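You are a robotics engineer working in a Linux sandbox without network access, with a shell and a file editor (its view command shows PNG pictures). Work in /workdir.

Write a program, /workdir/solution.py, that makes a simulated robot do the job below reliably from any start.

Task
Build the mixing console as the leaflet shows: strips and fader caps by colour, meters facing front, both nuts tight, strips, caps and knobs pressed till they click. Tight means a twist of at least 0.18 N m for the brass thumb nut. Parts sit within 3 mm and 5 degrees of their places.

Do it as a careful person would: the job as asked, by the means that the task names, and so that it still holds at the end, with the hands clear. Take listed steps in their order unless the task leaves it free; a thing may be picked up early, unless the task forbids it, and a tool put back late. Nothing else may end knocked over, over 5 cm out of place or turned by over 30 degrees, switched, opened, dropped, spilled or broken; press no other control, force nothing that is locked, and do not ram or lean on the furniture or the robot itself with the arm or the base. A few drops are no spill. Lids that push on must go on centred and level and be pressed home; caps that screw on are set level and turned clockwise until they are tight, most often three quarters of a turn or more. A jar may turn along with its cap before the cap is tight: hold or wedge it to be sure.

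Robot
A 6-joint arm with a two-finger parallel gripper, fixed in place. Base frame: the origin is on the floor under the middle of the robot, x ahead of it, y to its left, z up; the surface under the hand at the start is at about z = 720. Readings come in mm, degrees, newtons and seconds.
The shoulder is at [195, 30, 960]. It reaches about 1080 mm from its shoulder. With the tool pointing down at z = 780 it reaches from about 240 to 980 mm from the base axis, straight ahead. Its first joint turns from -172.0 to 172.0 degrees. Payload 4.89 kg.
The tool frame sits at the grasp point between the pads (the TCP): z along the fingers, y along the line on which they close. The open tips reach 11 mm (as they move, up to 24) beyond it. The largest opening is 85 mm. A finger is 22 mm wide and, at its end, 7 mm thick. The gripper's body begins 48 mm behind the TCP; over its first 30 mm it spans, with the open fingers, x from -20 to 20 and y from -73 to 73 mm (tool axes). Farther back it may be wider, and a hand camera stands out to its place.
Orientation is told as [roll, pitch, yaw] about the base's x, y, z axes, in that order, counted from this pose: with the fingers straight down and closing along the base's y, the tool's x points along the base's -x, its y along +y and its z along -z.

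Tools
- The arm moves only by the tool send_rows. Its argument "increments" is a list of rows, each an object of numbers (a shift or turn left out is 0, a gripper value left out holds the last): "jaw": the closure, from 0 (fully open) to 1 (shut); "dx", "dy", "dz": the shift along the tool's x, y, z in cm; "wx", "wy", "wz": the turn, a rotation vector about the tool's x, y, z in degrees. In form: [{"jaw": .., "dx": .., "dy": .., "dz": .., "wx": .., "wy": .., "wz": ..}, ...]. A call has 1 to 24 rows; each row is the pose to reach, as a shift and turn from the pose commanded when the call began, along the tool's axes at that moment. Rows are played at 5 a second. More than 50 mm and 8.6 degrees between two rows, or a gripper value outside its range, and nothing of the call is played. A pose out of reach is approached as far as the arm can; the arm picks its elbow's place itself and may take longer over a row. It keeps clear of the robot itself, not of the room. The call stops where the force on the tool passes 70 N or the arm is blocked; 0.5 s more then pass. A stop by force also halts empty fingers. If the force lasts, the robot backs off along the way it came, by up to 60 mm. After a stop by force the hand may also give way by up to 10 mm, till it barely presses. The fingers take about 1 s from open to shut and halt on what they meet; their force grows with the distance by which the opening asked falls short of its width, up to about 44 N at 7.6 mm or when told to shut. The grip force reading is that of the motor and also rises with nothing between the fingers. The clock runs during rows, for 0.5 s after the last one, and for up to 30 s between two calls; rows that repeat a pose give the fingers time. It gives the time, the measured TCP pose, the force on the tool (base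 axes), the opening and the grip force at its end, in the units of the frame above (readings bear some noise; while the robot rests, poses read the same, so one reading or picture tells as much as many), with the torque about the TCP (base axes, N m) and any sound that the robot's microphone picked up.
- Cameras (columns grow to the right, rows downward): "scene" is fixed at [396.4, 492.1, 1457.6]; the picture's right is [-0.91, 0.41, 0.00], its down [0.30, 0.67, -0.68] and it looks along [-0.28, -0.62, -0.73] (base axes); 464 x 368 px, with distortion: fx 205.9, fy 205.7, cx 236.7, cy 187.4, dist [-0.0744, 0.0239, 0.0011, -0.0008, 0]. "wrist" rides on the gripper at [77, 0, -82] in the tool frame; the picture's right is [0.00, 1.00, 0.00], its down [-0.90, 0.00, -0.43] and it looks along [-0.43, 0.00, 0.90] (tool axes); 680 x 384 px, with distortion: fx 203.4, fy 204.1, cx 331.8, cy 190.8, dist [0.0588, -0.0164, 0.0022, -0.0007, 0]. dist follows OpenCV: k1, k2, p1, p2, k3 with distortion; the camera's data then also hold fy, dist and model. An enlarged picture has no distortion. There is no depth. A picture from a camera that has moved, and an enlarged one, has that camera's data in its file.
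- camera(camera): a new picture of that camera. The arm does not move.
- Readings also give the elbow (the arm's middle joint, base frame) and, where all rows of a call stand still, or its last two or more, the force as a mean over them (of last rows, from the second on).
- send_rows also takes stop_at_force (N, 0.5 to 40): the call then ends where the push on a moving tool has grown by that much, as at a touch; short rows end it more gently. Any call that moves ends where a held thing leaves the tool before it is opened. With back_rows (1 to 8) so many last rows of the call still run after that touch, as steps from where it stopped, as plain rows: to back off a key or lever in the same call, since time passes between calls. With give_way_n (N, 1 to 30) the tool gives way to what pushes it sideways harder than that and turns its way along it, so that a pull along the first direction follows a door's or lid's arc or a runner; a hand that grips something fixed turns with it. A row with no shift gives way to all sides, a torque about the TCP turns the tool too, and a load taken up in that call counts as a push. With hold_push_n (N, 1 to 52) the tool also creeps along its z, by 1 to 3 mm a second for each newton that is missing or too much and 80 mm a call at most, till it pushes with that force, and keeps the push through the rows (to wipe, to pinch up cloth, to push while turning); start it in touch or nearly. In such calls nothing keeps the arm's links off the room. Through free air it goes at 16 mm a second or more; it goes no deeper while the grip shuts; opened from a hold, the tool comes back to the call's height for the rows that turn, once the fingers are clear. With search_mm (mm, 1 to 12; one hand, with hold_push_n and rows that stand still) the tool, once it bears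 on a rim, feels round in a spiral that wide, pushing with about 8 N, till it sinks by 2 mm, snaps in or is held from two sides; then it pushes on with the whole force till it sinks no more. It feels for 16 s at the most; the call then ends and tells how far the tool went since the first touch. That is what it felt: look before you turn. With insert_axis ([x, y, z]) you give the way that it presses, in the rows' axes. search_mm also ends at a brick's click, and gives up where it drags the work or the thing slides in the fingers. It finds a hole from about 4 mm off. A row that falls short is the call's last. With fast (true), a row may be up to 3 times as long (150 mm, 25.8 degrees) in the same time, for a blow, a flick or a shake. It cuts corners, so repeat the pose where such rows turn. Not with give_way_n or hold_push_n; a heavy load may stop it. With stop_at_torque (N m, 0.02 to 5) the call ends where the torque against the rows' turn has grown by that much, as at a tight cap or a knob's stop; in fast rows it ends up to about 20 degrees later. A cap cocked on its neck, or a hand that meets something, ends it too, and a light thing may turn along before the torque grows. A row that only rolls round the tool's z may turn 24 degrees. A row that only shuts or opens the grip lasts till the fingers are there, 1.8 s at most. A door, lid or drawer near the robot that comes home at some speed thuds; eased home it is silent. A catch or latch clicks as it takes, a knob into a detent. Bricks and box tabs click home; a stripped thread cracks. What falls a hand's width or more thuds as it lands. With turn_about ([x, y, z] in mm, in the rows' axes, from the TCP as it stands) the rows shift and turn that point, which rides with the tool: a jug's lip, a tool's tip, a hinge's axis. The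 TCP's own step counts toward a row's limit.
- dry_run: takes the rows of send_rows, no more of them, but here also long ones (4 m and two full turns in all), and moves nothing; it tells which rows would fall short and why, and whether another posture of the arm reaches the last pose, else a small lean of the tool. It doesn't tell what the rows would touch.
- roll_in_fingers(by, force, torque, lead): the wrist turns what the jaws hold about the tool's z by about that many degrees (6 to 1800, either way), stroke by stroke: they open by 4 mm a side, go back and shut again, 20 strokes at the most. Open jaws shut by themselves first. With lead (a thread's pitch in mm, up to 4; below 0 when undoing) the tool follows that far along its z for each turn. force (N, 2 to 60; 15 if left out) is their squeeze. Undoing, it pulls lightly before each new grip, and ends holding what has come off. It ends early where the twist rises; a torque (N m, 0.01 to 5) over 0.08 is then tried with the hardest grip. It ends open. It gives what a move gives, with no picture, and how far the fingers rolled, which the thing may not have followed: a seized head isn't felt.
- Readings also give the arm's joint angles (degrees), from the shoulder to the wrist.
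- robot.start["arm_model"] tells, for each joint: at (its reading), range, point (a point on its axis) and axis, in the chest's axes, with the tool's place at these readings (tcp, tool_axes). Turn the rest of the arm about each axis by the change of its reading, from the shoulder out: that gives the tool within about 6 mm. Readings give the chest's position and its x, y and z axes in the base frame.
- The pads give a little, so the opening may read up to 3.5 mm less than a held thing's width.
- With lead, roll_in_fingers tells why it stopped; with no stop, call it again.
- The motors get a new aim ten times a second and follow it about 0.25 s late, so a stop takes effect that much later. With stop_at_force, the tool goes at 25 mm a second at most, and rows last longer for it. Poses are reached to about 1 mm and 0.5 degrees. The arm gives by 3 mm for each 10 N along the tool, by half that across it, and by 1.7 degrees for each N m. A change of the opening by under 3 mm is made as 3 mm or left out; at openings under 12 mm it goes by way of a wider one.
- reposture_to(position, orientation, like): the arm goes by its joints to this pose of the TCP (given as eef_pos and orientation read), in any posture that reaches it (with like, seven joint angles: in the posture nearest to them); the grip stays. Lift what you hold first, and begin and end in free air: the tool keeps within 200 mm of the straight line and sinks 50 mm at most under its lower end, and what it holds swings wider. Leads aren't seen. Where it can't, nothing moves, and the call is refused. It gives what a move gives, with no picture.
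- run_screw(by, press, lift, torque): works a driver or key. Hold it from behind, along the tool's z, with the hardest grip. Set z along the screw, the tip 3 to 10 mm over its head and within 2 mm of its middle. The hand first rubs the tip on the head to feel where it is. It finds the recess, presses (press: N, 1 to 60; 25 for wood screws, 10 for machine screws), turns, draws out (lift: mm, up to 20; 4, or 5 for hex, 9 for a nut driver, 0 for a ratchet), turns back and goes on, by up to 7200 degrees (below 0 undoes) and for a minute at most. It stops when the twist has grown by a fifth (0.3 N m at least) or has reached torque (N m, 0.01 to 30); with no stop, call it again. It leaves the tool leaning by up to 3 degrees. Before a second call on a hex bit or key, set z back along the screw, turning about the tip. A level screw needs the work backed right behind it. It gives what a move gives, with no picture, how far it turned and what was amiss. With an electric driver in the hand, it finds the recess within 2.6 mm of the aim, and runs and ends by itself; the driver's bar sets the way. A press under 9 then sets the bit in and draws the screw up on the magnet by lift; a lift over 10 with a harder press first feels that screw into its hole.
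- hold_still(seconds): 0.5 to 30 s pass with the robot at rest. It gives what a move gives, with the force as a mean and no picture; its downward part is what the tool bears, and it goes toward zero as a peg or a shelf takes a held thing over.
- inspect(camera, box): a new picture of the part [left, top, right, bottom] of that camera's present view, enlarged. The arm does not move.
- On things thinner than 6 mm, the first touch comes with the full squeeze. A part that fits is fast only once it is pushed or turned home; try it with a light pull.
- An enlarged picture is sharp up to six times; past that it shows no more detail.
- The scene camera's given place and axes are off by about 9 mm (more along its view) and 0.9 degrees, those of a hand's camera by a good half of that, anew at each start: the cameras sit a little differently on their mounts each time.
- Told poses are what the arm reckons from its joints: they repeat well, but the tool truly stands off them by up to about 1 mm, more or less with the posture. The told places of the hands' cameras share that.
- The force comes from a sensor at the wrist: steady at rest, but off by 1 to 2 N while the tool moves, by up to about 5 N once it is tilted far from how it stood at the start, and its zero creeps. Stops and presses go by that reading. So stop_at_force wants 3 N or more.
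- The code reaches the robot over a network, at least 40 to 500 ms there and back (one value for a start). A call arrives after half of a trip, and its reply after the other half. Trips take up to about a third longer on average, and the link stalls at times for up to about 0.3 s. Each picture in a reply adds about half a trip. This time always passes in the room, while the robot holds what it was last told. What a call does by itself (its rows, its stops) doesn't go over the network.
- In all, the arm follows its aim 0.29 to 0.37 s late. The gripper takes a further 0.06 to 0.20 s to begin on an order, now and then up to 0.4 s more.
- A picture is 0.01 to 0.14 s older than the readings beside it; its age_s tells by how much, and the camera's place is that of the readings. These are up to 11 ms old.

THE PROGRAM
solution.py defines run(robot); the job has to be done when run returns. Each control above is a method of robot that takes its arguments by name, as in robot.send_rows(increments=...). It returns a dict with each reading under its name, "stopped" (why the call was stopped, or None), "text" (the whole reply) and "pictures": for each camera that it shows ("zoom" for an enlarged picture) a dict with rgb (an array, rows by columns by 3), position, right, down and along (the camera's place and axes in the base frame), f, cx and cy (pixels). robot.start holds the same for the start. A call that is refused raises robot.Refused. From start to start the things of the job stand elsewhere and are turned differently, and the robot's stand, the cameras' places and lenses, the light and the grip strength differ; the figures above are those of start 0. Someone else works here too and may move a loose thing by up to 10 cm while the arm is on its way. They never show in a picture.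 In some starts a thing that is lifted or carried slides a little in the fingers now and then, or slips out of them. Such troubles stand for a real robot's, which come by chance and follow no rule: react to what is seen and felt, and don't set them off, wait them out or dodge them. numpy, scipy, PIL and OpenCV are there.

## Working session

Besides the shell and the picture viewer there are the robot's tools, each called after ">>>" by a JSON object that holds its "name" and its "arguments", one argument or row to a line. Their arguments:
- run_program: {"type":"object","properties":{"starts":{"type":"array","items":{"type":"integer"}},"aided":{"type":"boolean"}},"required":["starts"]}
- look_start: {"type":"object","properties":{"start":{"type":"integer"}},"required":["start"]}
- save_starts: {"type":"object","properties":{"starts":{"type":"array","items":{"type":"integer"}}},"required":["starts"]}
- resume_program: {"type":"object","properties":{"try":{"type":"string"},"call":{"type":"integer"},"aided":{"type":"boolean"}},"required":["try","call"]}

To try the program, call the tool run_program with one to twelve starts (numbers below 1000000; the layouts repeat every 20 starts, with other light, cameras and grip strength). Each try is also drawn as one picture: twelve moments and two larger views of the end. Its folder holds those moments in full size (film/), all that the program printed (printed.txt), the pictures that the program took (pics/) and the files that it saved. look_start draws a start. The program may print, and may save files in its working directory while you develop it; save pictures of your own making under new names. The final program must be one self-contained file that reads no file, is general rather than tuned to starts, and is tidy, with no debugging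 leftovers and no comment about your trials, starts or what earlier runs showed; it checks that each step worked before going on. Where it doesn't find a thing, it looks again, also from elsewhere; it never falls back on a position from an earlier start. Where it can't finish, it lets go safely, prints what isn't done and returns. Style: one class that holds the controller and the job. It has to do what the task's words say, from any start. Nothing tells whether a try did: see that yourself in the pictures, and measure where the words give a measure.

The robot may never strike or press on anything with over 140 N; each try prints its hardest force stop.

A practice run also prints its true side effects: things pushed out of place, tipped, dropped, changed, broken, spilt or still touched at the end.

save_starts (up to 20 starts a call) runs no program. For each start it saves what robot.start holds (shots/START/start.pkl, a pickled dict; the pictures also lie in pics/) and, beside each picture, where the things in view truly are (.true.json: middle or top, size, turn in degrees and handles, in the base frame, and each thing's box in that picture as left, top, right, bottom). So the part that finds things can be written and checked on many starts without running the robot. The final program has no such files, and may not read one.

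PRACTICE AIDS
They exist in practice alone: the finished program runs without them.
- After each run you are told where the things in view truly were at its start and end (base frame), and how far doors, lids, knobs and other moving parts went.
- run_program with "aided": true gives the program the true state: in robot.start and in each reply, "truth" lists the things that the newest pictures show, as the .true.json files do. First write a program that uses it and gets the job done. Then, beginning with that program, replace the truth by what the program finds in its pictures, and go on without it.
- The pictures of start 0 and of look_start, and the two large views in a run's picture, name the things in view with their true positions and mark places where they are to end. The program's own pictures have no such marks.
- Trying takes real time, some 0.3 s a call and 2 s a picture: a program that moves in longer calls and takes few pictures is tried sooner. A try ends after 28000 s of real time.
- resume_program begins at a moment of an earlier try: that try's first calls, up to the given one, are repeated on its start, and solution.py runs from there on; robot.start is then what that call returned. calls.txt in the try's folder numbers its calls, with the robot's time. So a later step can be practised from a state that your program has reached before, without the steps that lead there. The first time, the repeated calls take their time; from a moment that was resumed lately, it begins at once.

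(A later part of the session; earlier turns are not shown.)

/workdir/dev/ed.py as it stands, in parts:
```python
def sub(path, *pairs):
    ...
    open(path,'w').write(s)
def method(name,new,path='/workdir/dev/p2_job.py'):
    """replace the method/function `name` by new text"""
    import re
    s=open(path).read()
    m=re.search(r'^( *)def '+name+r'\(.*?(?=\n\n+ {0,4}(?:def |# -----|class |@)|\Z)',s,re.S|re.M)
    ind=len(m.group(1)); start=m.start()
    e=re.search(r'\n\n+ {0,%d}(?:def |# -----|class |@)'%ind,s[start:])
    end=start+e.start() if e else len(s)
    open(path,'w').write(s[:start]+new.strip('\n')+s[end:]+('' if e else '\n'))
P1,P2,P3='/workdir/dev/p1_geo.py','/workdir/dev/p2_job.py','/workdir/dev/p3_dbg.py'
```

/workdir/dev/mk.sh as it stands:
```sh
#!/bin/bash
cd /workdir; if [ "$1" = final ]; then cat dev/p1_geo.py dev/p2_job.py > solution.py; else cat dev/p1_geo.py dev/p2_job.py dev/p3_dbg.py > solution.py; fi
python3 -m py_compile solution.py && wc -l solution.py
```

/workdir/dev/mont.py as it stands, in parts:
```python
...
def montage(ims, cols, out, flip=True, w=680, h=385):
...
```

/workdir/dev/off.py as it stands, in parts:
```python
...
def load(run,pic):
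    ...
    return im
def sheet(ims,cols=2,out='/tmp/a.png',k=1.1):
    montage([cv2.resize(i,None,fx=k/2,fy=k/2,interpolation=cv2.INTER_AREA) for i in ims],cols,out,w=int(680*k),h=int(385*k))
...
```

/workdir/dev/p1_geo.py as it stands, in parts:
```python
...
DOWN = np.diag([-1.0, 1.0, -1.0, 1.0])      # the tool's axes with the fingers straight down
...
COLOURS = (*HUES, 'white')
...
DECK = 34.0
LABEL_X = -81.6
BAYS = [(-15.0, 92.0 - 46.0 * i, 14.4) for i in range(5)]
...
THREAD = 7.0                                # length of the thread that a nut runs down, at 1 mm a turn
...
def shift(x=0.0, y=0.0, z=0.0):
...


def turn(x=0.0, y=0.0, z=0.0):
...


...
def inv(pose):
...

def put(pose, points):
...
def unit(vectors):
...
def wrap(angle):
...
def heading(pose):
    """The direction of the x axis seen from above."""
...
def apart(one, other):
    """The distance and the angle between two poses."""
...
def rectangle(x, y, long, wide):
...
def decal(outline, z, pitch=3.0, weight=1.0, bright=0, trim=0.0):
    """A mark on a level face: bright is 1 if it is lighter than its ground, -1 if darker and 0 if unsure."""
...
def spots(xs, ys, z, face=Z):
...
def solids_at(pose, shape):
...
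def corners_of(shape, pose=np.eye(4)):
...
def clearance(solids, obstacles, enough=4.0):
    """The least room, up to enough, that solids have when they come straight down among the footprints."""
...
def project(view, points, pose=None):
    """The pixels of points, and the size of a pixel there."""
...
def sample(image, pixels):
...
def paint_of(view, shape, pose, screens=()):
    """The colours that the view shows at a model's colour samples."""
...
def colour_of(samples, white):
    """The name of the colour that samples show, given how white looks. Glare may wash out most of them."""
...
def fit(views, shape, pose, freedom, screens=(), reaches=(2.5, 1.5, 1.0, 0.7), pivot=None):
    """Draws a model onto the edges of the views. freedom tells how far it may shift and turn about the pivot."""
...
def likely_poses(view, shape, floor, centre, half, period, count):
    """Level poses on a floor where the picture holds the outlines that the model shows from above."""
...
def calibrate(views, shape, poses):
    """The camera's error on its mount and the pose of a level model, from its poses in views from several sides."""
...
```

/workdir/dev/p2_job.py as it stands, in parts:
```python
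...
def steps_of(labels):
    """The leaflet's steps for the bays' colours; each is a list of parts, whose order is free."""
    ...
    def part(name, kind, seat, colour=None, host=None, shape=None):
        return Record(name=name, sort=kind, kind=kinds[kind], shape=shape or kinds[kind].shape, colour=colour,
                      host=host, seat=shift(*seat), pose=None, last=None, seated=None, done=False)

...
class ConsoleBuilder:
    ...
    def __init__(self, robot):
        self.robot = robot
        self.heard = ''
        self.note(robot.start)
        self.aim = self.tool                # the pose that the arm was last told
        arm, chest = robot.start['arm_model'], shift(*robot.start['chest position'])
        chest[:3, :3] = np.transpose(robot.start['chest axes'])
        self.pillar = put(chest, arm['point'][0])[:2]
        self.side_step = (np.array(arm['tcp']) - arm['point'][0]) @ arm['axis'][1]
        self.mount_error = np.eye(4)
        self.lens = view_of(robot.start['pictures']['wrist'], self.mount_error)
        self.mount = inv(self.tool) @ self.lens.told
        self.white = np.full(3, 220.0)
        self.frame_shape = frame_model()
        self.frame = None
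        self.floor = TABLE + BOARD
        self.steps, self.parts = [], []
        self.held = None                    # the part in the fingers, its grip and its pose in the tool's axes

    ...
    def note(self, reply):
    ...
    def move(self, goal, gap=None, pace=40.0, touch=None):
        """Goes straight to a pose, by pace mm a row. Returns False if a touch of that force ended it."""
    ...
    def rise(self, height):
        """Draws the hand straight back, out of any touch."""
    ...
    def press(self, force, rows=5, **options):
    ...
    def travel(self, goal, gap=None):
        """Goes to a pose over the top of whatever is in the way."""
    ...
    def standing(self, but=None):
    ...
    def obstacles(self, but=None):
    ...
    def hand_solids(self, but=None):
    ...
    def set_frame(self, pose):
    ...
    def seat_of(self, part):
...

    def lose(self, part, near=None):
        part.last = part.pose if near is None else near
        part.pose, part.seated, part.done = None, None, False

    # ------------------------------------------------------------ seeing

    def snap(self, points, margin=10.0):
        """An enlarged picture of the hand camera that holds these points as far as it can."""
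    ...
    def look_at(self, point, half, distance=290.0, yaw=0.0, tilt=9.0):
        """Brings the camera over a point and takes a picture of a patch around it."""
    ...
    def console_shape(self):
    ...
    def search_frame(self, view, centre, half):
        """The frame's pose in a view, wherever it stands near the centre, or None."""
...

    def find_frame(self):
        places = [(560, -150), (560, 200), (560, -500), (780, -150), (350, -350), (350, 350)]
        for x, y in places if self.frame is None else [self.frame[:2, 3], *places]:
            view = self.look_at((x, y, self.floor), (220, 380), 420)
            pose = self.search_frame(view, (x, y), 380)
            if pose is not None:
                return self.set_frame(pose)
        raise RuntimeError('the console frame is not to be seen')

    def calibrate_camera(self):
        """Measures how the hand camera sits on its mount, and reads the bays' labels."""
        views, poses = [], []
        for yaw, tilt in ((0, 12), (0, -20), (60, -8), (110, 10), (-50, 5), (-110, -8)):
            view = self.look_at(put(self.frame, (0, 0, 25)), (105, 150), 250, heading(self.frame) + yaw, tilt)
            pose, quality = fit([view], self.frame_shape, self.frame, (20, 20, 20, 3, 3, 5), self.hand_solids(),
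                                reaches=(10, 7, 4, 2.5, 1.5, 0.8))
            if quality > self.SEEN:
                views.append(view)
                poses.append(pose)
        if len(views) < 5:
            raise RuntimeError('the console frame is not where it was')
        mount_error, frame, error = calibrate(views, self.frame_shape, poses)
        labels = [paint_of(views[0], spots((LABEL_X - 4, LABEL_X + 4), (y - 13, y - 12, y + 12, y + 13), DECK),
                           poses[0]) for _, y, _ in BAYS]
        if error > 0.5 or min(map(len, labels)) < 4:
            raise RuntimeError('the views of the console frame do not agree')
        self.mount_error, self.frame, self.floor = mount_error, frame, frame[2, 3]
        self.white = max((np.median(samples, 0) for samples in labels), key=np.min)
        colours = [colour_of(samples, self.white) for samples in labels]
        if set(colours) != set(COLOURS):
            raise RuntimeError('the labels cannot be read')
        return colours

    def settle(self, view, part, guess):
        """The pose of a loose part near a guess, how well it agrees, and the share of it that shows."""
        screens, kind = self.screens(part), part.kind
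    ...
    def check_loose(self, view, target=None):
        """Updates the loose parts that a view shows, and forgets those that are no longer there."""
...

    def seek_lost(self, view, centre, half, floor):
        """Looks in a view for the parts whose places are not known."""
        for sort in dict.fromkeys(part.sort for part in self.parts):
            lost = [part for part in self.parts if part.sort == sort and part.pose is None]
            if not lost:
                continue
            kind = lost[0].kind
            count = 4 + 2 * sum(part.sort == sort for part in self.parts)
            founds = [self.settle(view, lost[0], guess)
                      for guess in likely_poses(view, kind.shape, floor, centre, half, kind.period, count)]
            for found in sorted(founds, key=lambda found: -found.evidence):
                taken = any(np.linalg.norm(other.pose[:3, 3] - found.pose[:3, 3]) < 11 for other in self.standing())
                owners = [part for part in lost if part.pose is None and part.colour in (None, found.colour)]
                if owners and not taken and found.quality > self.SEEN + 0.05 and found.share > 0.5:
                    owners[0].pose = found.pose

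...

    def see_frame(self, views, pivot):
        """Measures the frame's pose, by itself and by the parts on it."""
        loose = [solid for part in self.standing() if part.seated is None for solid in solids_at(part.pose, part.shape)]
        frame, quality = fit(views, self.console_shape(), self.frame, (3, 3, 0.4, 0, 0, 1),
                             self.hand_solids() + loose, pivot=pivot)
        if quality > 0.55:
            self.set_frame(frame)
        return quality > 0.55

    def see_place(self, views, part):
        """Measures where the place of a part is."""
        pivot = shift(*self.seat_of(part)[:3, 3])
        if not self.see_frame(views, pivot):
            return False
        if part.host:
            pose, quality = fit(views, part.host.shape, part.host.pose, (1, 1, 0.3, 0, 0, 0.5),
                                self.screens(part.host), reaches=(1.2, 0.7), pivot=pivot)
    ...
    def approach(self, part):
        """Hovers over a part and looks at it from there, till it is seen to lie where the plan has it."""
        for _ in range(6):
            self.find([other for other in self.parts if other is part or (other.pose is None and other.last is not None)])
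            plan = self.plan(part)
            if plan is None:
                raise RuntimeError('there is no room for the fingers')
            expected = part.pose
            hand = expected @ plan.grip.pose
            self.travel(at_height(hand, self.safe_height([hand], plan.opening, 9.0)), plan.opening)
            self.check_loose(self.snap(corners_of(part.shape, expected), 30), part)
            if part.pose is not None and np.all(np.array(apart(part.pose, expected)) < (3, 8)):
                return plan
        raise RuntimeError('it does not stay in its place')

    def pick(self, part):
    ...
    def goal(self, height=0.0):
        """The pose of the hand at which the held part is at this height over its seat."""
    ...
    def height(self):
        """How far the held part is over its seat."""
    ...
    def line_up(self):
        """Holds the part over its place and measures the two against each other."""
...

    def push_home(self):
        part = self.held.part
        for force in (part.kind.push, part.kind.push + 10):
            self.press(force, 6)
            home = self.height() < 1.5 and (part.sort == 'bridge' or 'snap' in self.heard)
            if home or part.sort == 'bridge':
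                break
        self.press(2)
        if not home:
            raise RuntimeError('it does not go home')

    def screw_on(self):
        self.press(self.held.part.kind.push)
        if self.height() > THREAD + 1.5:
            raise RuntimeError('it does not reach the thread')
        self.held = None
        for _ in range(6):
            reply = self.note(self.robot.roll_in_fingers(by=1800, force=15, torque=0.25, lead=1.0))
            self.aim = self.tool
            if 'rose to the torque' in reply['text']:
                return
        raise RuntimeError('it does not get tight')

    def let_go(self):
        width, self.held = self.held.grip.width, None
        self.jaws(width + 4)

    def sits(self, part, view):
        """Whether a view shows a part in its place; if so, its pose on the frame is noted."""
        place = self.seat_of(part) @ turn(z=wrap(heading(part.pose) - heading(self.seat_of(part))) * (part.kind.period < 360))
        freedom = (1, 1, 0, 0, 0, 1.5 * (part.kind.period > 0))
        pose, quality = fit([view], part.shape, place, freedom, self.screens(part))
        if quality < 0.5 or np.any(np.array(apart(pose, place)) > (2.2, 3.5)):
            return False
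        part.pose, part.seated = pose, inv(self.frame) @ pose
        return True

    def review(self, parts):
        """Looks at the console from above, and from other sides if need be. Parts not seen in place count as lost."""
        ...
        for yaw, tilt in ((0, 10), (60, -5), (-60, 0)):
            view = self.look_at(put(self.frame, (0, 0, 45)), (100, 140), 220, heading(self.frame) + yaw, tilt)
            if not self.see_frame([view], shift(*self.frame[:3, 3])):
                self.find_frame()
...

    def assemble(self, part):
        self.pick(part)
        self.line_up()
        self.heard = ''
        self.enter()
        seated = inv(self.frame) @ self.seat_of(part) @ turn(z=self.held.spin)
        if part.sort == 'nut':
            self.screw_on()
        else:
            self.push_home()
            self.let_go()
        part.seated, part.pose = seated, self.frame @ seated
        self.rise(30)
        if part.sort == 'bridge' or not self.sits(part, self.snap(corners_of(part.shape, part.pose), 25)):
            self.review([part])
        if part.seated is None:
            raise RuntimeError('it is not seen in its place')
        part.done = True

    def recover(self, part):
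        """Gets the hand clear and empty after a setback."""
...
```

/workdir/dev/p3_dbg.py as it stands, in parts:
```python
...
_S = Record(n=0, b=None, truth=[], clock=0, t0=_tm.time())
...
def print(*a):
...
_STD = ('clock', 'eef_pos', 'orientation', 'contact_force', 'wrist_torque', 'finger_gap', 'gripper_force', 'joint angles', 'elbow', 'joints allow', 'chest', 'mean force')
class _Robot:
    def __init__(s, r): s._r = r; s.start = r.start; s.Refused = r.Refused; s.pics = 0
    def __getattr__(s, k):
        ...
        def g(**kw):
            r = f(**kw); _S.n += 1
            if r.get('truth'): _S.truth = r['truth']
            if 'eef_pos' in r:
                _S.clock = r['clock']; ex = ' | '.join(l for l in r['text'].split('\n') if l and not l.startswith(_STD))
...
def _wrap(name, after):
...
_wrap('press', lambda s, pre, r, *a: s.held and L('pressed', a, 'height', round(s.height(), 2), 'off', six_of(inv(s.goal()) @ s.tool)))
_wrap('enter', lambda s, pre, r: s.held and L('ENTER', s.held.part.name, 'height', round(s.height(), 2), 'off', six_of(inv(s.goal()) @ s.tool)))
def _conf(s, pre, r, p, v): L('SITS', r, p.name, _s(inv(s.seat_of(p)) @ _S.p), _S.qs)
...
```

```bash
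cd /workdir
python3 - <<'E'
import sys; sys.path.insert(0,'/workdir/dev')
from ed import *
method('look_at','''
    def bring_camera(self, point, distance, yaw, tilt):
        """Brings the hand camera over a point."""
        hand = turn(z=yaw) @ turn(y=tilt) @ DOWN
        eye = np.asarray(point) - distance * put(hand, (-0.2, 0, 0.98))
        hand[:3, 3] = eye - put(hand, self.mount[:3, 3])
        out = hand[:2, 3] - self.pillar
        hand[:2, 3] -= unit(out) * max(np.linalg.norm(out) - self.LOOK_REACH, 0)
        self.travel(hand, None if self.held else 85)

    def snap_patch(self, pose, long, wide):
        return self.snap(put(pose, np.c_[rectangle(0, 0, long, wide), np.zeros(4)]), 0)
''')
method('find_frame','''
    def find_frame(self):
        places = [(560, -150), (560, 200), (560, -500), (780, -150), (350, -350), (350, 350)]
        for x, y in places if self.frame is None else [self.frame[:2, 3], *places]:
            self.bring_camera((x, y, self.floor), 420, 0, 9)
            pose = self.search_frame(self.snap_patch(shift(x, y, self.floor), 440, 760), (x, y), 380)
            if pose is not None:
                return self.set_frame(pose)
        raise RuntimeError('the console frame is not to be seen')
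''')
method('calibrate_camera','''
    def calibrate_camera(self):
        """Measures how the hand camera sits on its mount, from views of the frame, and reads the bays' labels."""
        views, poses, error = [], [], 0.0
        for x, y, yaw, tilt in ((0, 0, 0, 12), (0, 180, 0, 9), (0, 0, -50, 5), (0, 0, -110, -8), (0, 0, 0, -20),
                                (0, 0, 110, 10), (0, 0, 60, -8), (0, -180, 0, 9)):
            self.bring_camera(put(self.frame, (x, y, 25)), 250, heading(self.frame) + yaw, tilt)
            view = self.snap(corners_of(self.frame_shape, self.frame), 5)
            pose, quality = fit([view], self.frame_shape, self.frame, (20, 20, 20, 3, 3, 5), self.hand_solids(),
                                reaches=(10, 7, 4, 2.5, 1.5, 0.8))
            if quality > 0.7:
                views.append(view)
                poses.append(pose)
                self.mount_error, self.frame, error = calibrate(views, self.frame_shape, poses)
        if len(views) < 7 or error > 0.6:
            self.mount_error = np.eye(4)
            raise RuntimeError('the views of the console frame do not agree')
        self.floor = self.frame[2, 3]
        labels = [paint_of(views[0], spots((LABEL_X - 4, LABEL_X + 4), (y - 13, y - 12, y + 12, y + 13), DECK),
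                           poses[0]) for _, y, _ in BAYS]
        self.white = max((np.median(samples, 0) for samples in labels if len(samples)), key=np.min)
        colours = [colour_of(samples, self.white) for samples in labels]
        if set(colours) != set(COLOURS):
            raise RuntimeError('the labels cannot be read')
        return colours
''')
method('seek_lost','''
    def overlaps(self, part, pose):
        """Whether a part at this pose would be in the same space as a thing that is known."""
        raised = solids_at(pose @ shift(z=3), part.shape)
        return clearance(raised, self.obstacles(part), 0.0) < -3

    def seek_lost(self, view, centre, half, floor):
        """Looks in a view for the parts whose places are not known, and at each find again, enlarged."""
        for sort in dict.fromkeys(part.sort for part in self.parts):
            lost = [part for part in self.parts if part.sort == sort and part.pose is None]
            if not lost:
                continue
            sample_part, kind = lost[0], lost[0].kind
            count = 4 + 2 * sum(part.sort == sort for part in self.parts)
            founds = [self.settle(view, sample_part, guess)
                      for guess in likely_poses(view, kind.shape, floor, centre, half, kind.period, count)]
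            for found in sorted(founds, key=lambda found: -found.evidence):
                if not lost or found.quality < 0.45 or found.share < 0.5 or self.overlaps(lost[0], found.pose):
                    continue
                found = self.settle(self.snap(corners_of(kind.shape, found.pose), 12), lost[0], found.pose)
                owners = [part for part in lost if part.colour in (None, found.colour)]
                if owners and found.quality > 0.68:
                    owners[0].pose = found.pose
                    lost = [part for part in lost if part.pose is None]
'''.replace("            sample_part, kind = lost[0], lost[0].kind\n","            kind = lost[0].kind\n").replace('sample_part','lost[0]'))
method('survey','''
    def survey(self, point, yaw=0.0, tilt=9.0):
        """Looks at the surroundings of a point, with the hand staying over the board."""
        x, y, _ = put(inv(self.frame), (*point[:2], self.floor))
        over = put(self.frame, (np.clip(x, -150, 100), np.clip(y, -330, 330), 15))
        self.bring_camera(over, 290, heading(self.frame) + yaw, tilt)
        view = self.snap_patch(self.frame @ shift(x, y, 15), 270, 400)
        self.check_loose(view)
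        self.seek_lost(view, point, 240, self.floor)
''')
method('find','''
    def find(self, part):
        """Looks where things have gone missing, then farther and from other sides till this part's place is known."""
        while self.vacated:
            self.survey(self.vacated.pop())
        places = [put(self.frame, (x, y, 0)) for x in (30, -120) for y in (290, -290, 0)]
        places.sort(key=lambda point: 0 if part.last is None else np.linalg.norm(point - part.last[:3, 3]))
        for (yaw, tilt), point in product(((0, 9), (25, -8), (-25, 16)), places):
            if part.pose is None:
                self.survey(point, yaw, tilt)
        if part.pose is None:
            raise RuntimeError('it is not to be seen')
''')
method('lose','''
    def lose(self, part, near=None):
        part.last = part.pose if near is None else near
        part.pose, part.seated, part.done = None, None, False
        self.vacated = [point for point in self.vacated if np.linalg.norm(point - part.last[:3, 3]) > 60]
        self.vacated.append(part.last[:3, 3])
''')
sub(P2,"        self.held = None                    # the part in the fingers","        self.vacated = []                   # the points at which a part has gone missing\n        self.held = None                    # the part in the fingers",
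"            self.find([other for other in self.parts if other is part or (other.pose is None and other.last is not None)])\n","            self.find(part)\n",
"pose=None, last=None, seated=None, done=False)","pose=None, last=None, seated=None, done=False, setbacks=0)")
method('see_frame','''
    def see_frame(self, views, pivot):
        """Measures the frame's pose, by itself and by the parts on it."""
        loose = [solid for part in self.standing() if part.seated is None for solid in solids_at(part.pose, part.shape)]
        shape, screens = self.console_shape(), self.hand_solids() + loose
        frame, quality = fit(views, shape, self.frame, (3, 3, 0.4, 0, 0, 1), screens, pivot=pivot)
        for x, y in ((0, 0), (4, 0), (-4, 0), (0, 4), (0, -4)):
            if quality < 0.7:
                other, better = fit(views, shape, shift(x, y) @ self.frame, (6, 6, 0.4, 0, 0, 2), screens,
                                    reaches=(5, 3, 1.5, 1.0, 0.7), pivot=pivot)
                if better > quality:
                    frame, quality = other, better
        if quality > 0.55:
            self.set_frame(frame)
        return quality > 0.55
''')
method('enter','''
    def enter(self, feel):
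        """Lowers the held part into or onto its place. If it stands on a rim, it may feel round for the way in."""
        entry = self.held.part.kind.entry
        self.move(self.goal(entry + 3), pace=6)
        self.move(self.goal(-1), pace=1.5, touch=4)
        if feel and self.height() > 0.6 * entry:
            self.press(10, search_mm=3)
        return self.height() < 0.6 * entry
''')
method('push_home','''
    def push_home(self):
        """Presses the held part till it clicks; the bridge only has to lie on its seat."""
        part = self.held.part
        if part.sort == 'bridge':
            self.press(part.kind.push)
            home = self.height() < 1.5
        else:
            for force in (part.kind.push, part.kind.push + 10):
                self.press(force, 6)
                if 'snap' in self.heard:
                    break
            home = 'snap' in self.heard
        self.press(2)
        if not home and part.sort != 'bridge':
            home = not self.move(self.aim @ shift(z=-4), pace=0.5, touch=4)
        if home:
            self.let_go()
        return home
''')
method('screw_on','''
    def screw_on(self):
        """Turns the held nut down its thread till it is tight."""
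        self.press(self.held.part.kind.push)
        if self.height() > THREAD + 1.5:
            return False
        self.held = None
        for _ in range(6):
            reply = self.note(self.robot.roll_in_fingers(by=1800, force=15, torque=0.25, lead=1.0))
            self.aim = self.tool
            if 'rose to the torque' in reply['text']:
                return True
        raise RuntimeError('it does not get tight')
''')
method('sits','''
    def sits(self, part, view):
        """Whether a view shows a part in its place; if so, its pose on the frame is noted."""
        seat, period = self.seat_of(part), part.kind.period
        place = seat @ turn(z=heading(part.pose) - heading(seat)) if period < 360 else seat
        pose, quality = fit([view], part.shape, place, (1, 1, 0, 0, 0, 1.5 * (period > 0)), self.screens(part))
        if quality < 0.5 or np.any(np.array(apart(pose, place)) > (2.2, 3.5)):
            return False
        part.pose, part.seated = pose, inv(self.frame) @ pose
        return True
''')
sub(P2,"            view = self.look_at(put(self.frame, (0, 0, 45)), (100, 140), 220, heading(self.frame) + yaw, tilt)\n",
"            self.bring_camera(put(self.frame, (0, 0, 45)), 220, heading(self.frame) + yaw, tilt)\n            view = self.snap_patch(self.frame @ shift(z=45), 200, 280)\n")
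method('assemble','''
    def assemble(self, part):
        self.pick(part)
        for attempt in range(4):
            self.line_up()
            self.heard = ''
            seated = inv(self.frame) @ self.seat_of(part) @ turn(z=self.held.spin)
            if self.enter(attempt > 0) and (self.screw_on() if part.sort == 'nut' else self.push_home()):
                break
            self.rise(part.kind.entry + 10 - self.height())
        else:
            raise RuntimeError('it does not go into its place')
        part.seated, part.pose = seated, self.frame @ seated
        self.rise(30)
        if part.sort == 'bridge' or not self.sits(part, self.snap(corners_of(part.shape, part.pose), 25)):
            self.review([part])
        if part.seated is None:
            raise RuntimeError('it is not seen in its place')
        part.done = True
''')
method('build','''
    def get_bearings(self):
        """Finds the frame, reads its labels and looks over the parts on either side of it."""
        for attempt in range(3):
            try:
                self.find_frame()
                self.steps = steps_of(self.calibrate_camera())
                break
            except RuntimeError as setback:
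                print(f'console frame: {setback}')
        else:
            raise RuntimeError('the console frame cannot be measured')
        self.parts = [part for parts in self.steps for part in parts]
        for side in (-290, 290):
            self.survey(put(self.frame, (30, side, 0)))

    def work(self):
        """Goes through the steps in their order; within one, a part that gave trouble waits for the others."""
        while True:
            waiting = next((waiting for parts in self.steps
                            if (waiting := [part for part in parts if not part.done])), None)
            if waiting is None:
                return
            part = min(waiting, key=lambda part: part.setbacks)
            if part.setbacks >= self.TRIES:
                raise RuntimeError(f'the {part.name} was tried too often')
            try:
                self.assemble(part)
                print(f'{part.name}: in place')
                if len(waiting) == 1:
                    self.review([part for part in self.parts if part.done])
            except (RuntimeError, self.robot.Refused) as setback:
                print(f'{part.name}: {setback}')
                part.setbacks += 1
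                self.recover(part)

    def build(self):
        try:
            self.get_bearings()
            self.work()
        except (RuntimeError, self.robot.Refused) as trouble:
            print(f'stopped: {trouble}')
        self.rise(60)
        undone = [part.name for part in self.parts if not part.done] if self.parts else ['everything']
        print(f'not done: {", ".join(undone)}' if undone else 'the console is built')
''')
sub(P3,"_wrap('enter', lambda s, pre, r: s.held and L('ENTER', s.held.part.name,","_wrap('enter', lambda s, pre, r, *a: s.held and L('ENTER', s.held.part.name, r, a,")
E
dev/mk.sh; cat > /tmp/t.py <<'E'
import sys; sys.path.insert(0,'/workdir/dev')
from off import *
# pointer precision on hover pictures of knobs
import re
for run in ('016_start21','016_start22','016_start23','016_start26'):
    L=open(f'/workdir/runs/{run}/log.txt').read().split('\n'); pic=0
    for l in L:
        m=re.search(r'inspect pic (\d+)',l)
        if m: pic=int(m[1])
        if 'plan knob' in l: want=l.split('plan ')[1].split(' (')[0]
        if 'HELD knob' in l: print(run,want,pic-1,pic)
E
python3 /tmp/t.py; python3 -c "
import json
for s in (0,1,5):
    print([(o['centre'],o['yaw']) for o in json.load(open(f'/workdir/shots/{s}/pics/000_scene.true.json'))['things'] if 'knob' in o['name']])"
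```

```text
1239 solution.py
016_start21 knob of the red strip 58 59
016_start21 knob of the yellow strip 61 62
016_start21 knob of the green strip 64 65
016_start21 knob of the blue strip 67 68
016_start22 knob of the red strip 58 59
016_start22 knob of the yellow strip 61 62
016_start22 knob of the green strip 65 66
016_start22 knob of the blue strip 68 69
016_start23 knob of the red strip 54 55
016_start23 knob of the yellow strip 57 58
016_start23 knob of the green strip 60 61
016_start23 knob of the blue strip 63 64
016_start26 knob of the red strip 60 61
016_start26 knob of the yellow strip 63 64
016_start26 knob of the green strip 66 67
016_start26 knob of the blue strip 69 70
[([625.0, -360.0, 755.0], -90.0), ([625.0, -410.0, 755.0], -40.0), ([625.0, -460.0, 755.0], 10.0)]
[([575.0, -460.0, 755.0], -90.0), ([575.0, -510.0, 755.0], -40.0), ([575.0, -560.0, 755.0], 10.0)]
[([525.0, -460.0, 755.0], -90.0), ([525.0, -510.0, 755.0], -40.0), ([525.0, -560.0, 755.0], 10.0)]
```

```bash
cd /workdir && cat > /tmp/t.py <<'E'
import sys; sys.path.insert(0,'/workdir/dev')
from off import *
ims=[]
for run,pics in (('016_start21',(58,59,61,64)),('016_start26',(60,61,63,69)),('016_start23',(54,55,57,63))):
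    for n in pics:
        b,v=load(run,n)
        if b.held: P=b.tool@b.held.pose
        else: P=min((p.pose for p in b.standing() if p.sort=='knob'),key=lambda P:np.linalg.norm(P[:3,3]-b.tool[:3,3]))
        c=project(v,put(P,[[0,0,12]]))[0][0].astype(int)
        im=(255*(v.rgb/255)**.7).astype(np.uint8); im=cv2.getRectSubPix(im,(180,180),tuple(map(float,c)))
        ims.append(im)
montage(ims,4,'/tmp/a.png',flip=False,w=360,h=360)
E
python3 /tmp/t.py
```

```text
(no output)
```

View /tmp/a.png

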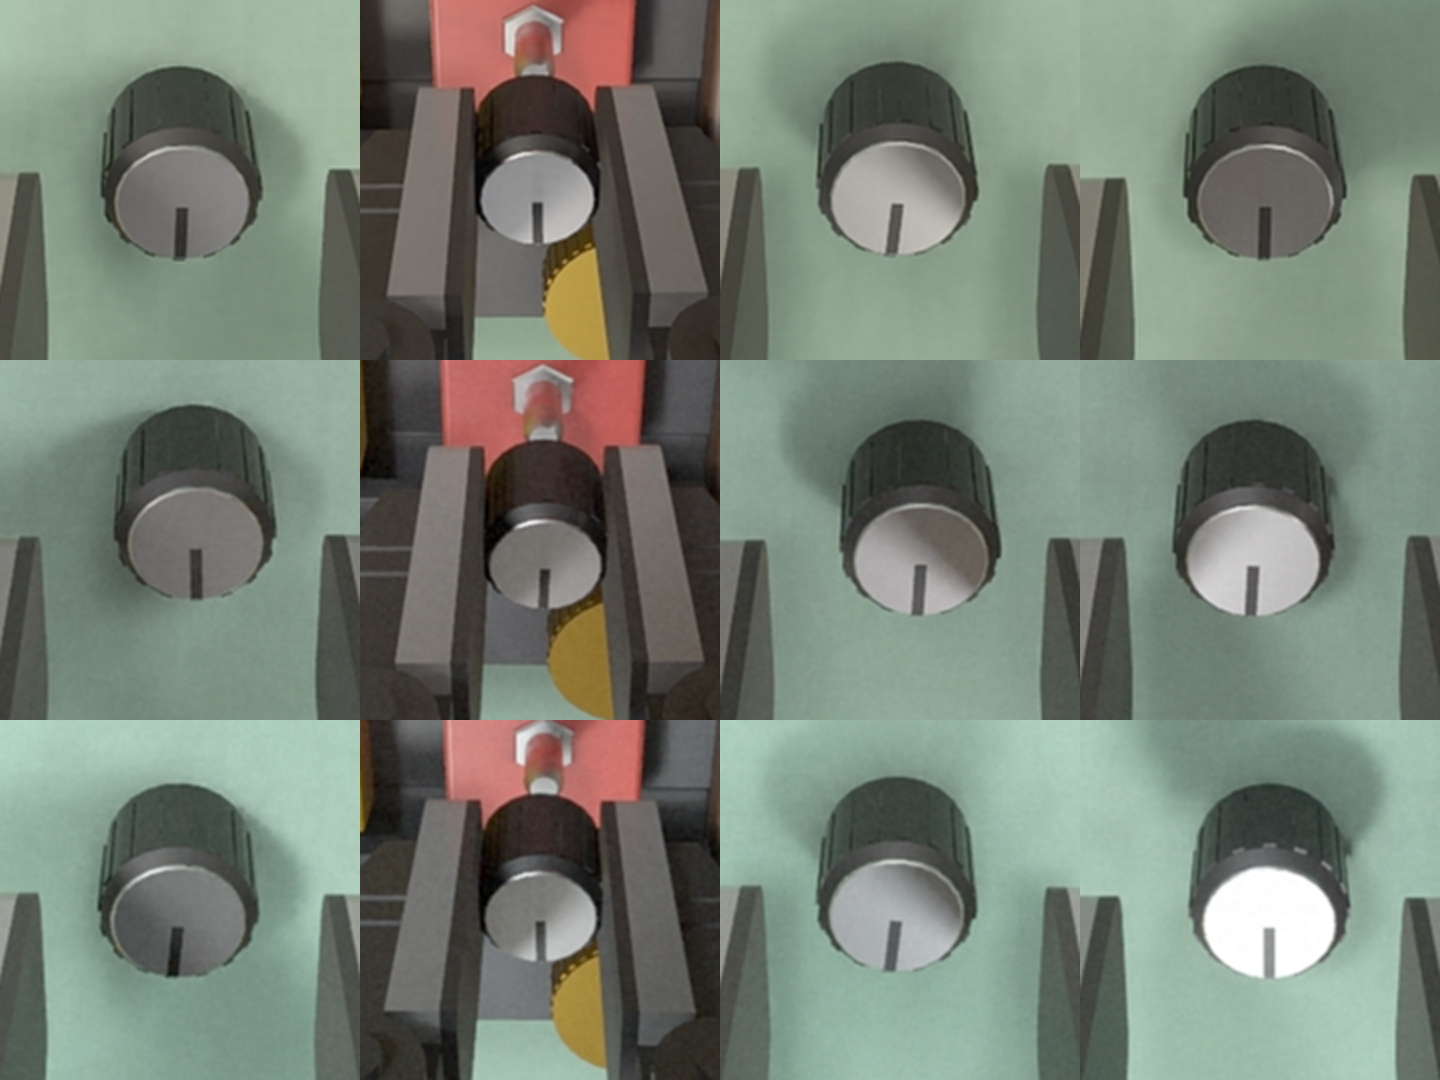

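```bash
cd /workdir && python3 - <<'E'
import sys; sys.path.insert(0,'/workdir/dev')
from ed import *
method('pointer_of','''
def pointer_of(view, pose):
    """The heading of the dark line on a knob's top."""
    angles = np.radians(np.arange(0, 360, 3))
    rays = np.c_[np.cos(angles), np.sin(angles), 0 * angles]
    points = pose[:3, 3] + 14.9 * Z + np.linspace(2.0, 5.2, 6)[:, None, None] * rays
    shade = sample(view.tone, project(view, points)[0]).sum((0, 2))
    contrast = np.roll(shade, 12) + np.roll(shade, -12) - np.roll(shade, 1) - np.roll(shade, -1)
    rough = shift(*pose[:3, 3]) @ turn(z=np.degrees(angles[contrast.argmax()]))
    line = decal(rectangle(3.2, 0, 6.4, 1.3), 14.9, 0.5, bright=-1, trim=0.8)
    return heading(fit([view], line, rough, (0, 0.5, 0, 0, 0, 10), reaches=(1.0, 0.7))[0])
''',P1)
E
cat > /tmp/t.py <<'E'
import sys; sys.path.insert(0,'/workdir/dev')
from off import *
for run,pics in (('016_start21',(58,61,64,67)),('016_start22',(58,61,65,68)),('016_start26',(60,63,66,69)),('016_start23',(54,57,60,63))):
    o=[]
    for n in pics:
        b,v=load(run,n)
        p=min((p for p in b.standing() if p.sort=='knob' and p.seated is None),key=lambda p:np.linalg.norm(p.pose[:3,3]-b.tool[:3,3]))
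        f=b.settle(v,p,p.pose); o.append((round(heading(p.pose),1),round(heading(f.pose),1)))
    print(run,o,round(heading(b.frame),2))
E
python3 /tmp/t.py; dev/mk.sh
```

```text
016_start21 [(102.0, 100.6), (156.0, 150.1), (51.0, 50.5), (0.0, 0.1)] 0.18
016_start22 [(102.0, 99.9), (150.0, 149.6), (51.0, 49.9), (3.0, -0.4)] -0.25
016_start26 [(99.0, 101.0), (153.0, 151.0), (48.0, 51.0), (3.0, 0.6)] 1.14
016_start23 [(105.0, 100.8), (156.0, 150.3), (51.0, 49.9), (0.0, 0.5)] 0.64
1241 solution.py
```

```bash
cd /workdir && python3 - <<'E'
import sys; sys.path.insert(0,'/workdir/dev')
from ed import *
sub(P3,"            if r.get('truth'): _S.truth = r['truth']\n","            if r.get('truth'): _S.truth = r['truth']; _truth(r['truth'])\n",
"class _Robot:","""_known = []
def _truth(t):
    for o in (t if isinstance(t, list) else t.get('things', [])):
        if 'yaw' not in o: continue
        v = np.r_[o['centre'], o['yaw'] / 2, o['tilt'] / 2]
        if not any(n == o['name'] and np.abs(v - w).max() < 3 for n, w in _known):
            _known.append((o['name'], v)); L('TRUE', o['name'], o['centre'], 'yaw', wrap(o['yaw'] + 90), 'tilt', o['tilt'], o['foot_top_z'])
class _Robot:""")
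E
dev/mk.sh
```

```text
1248 solution.py
```

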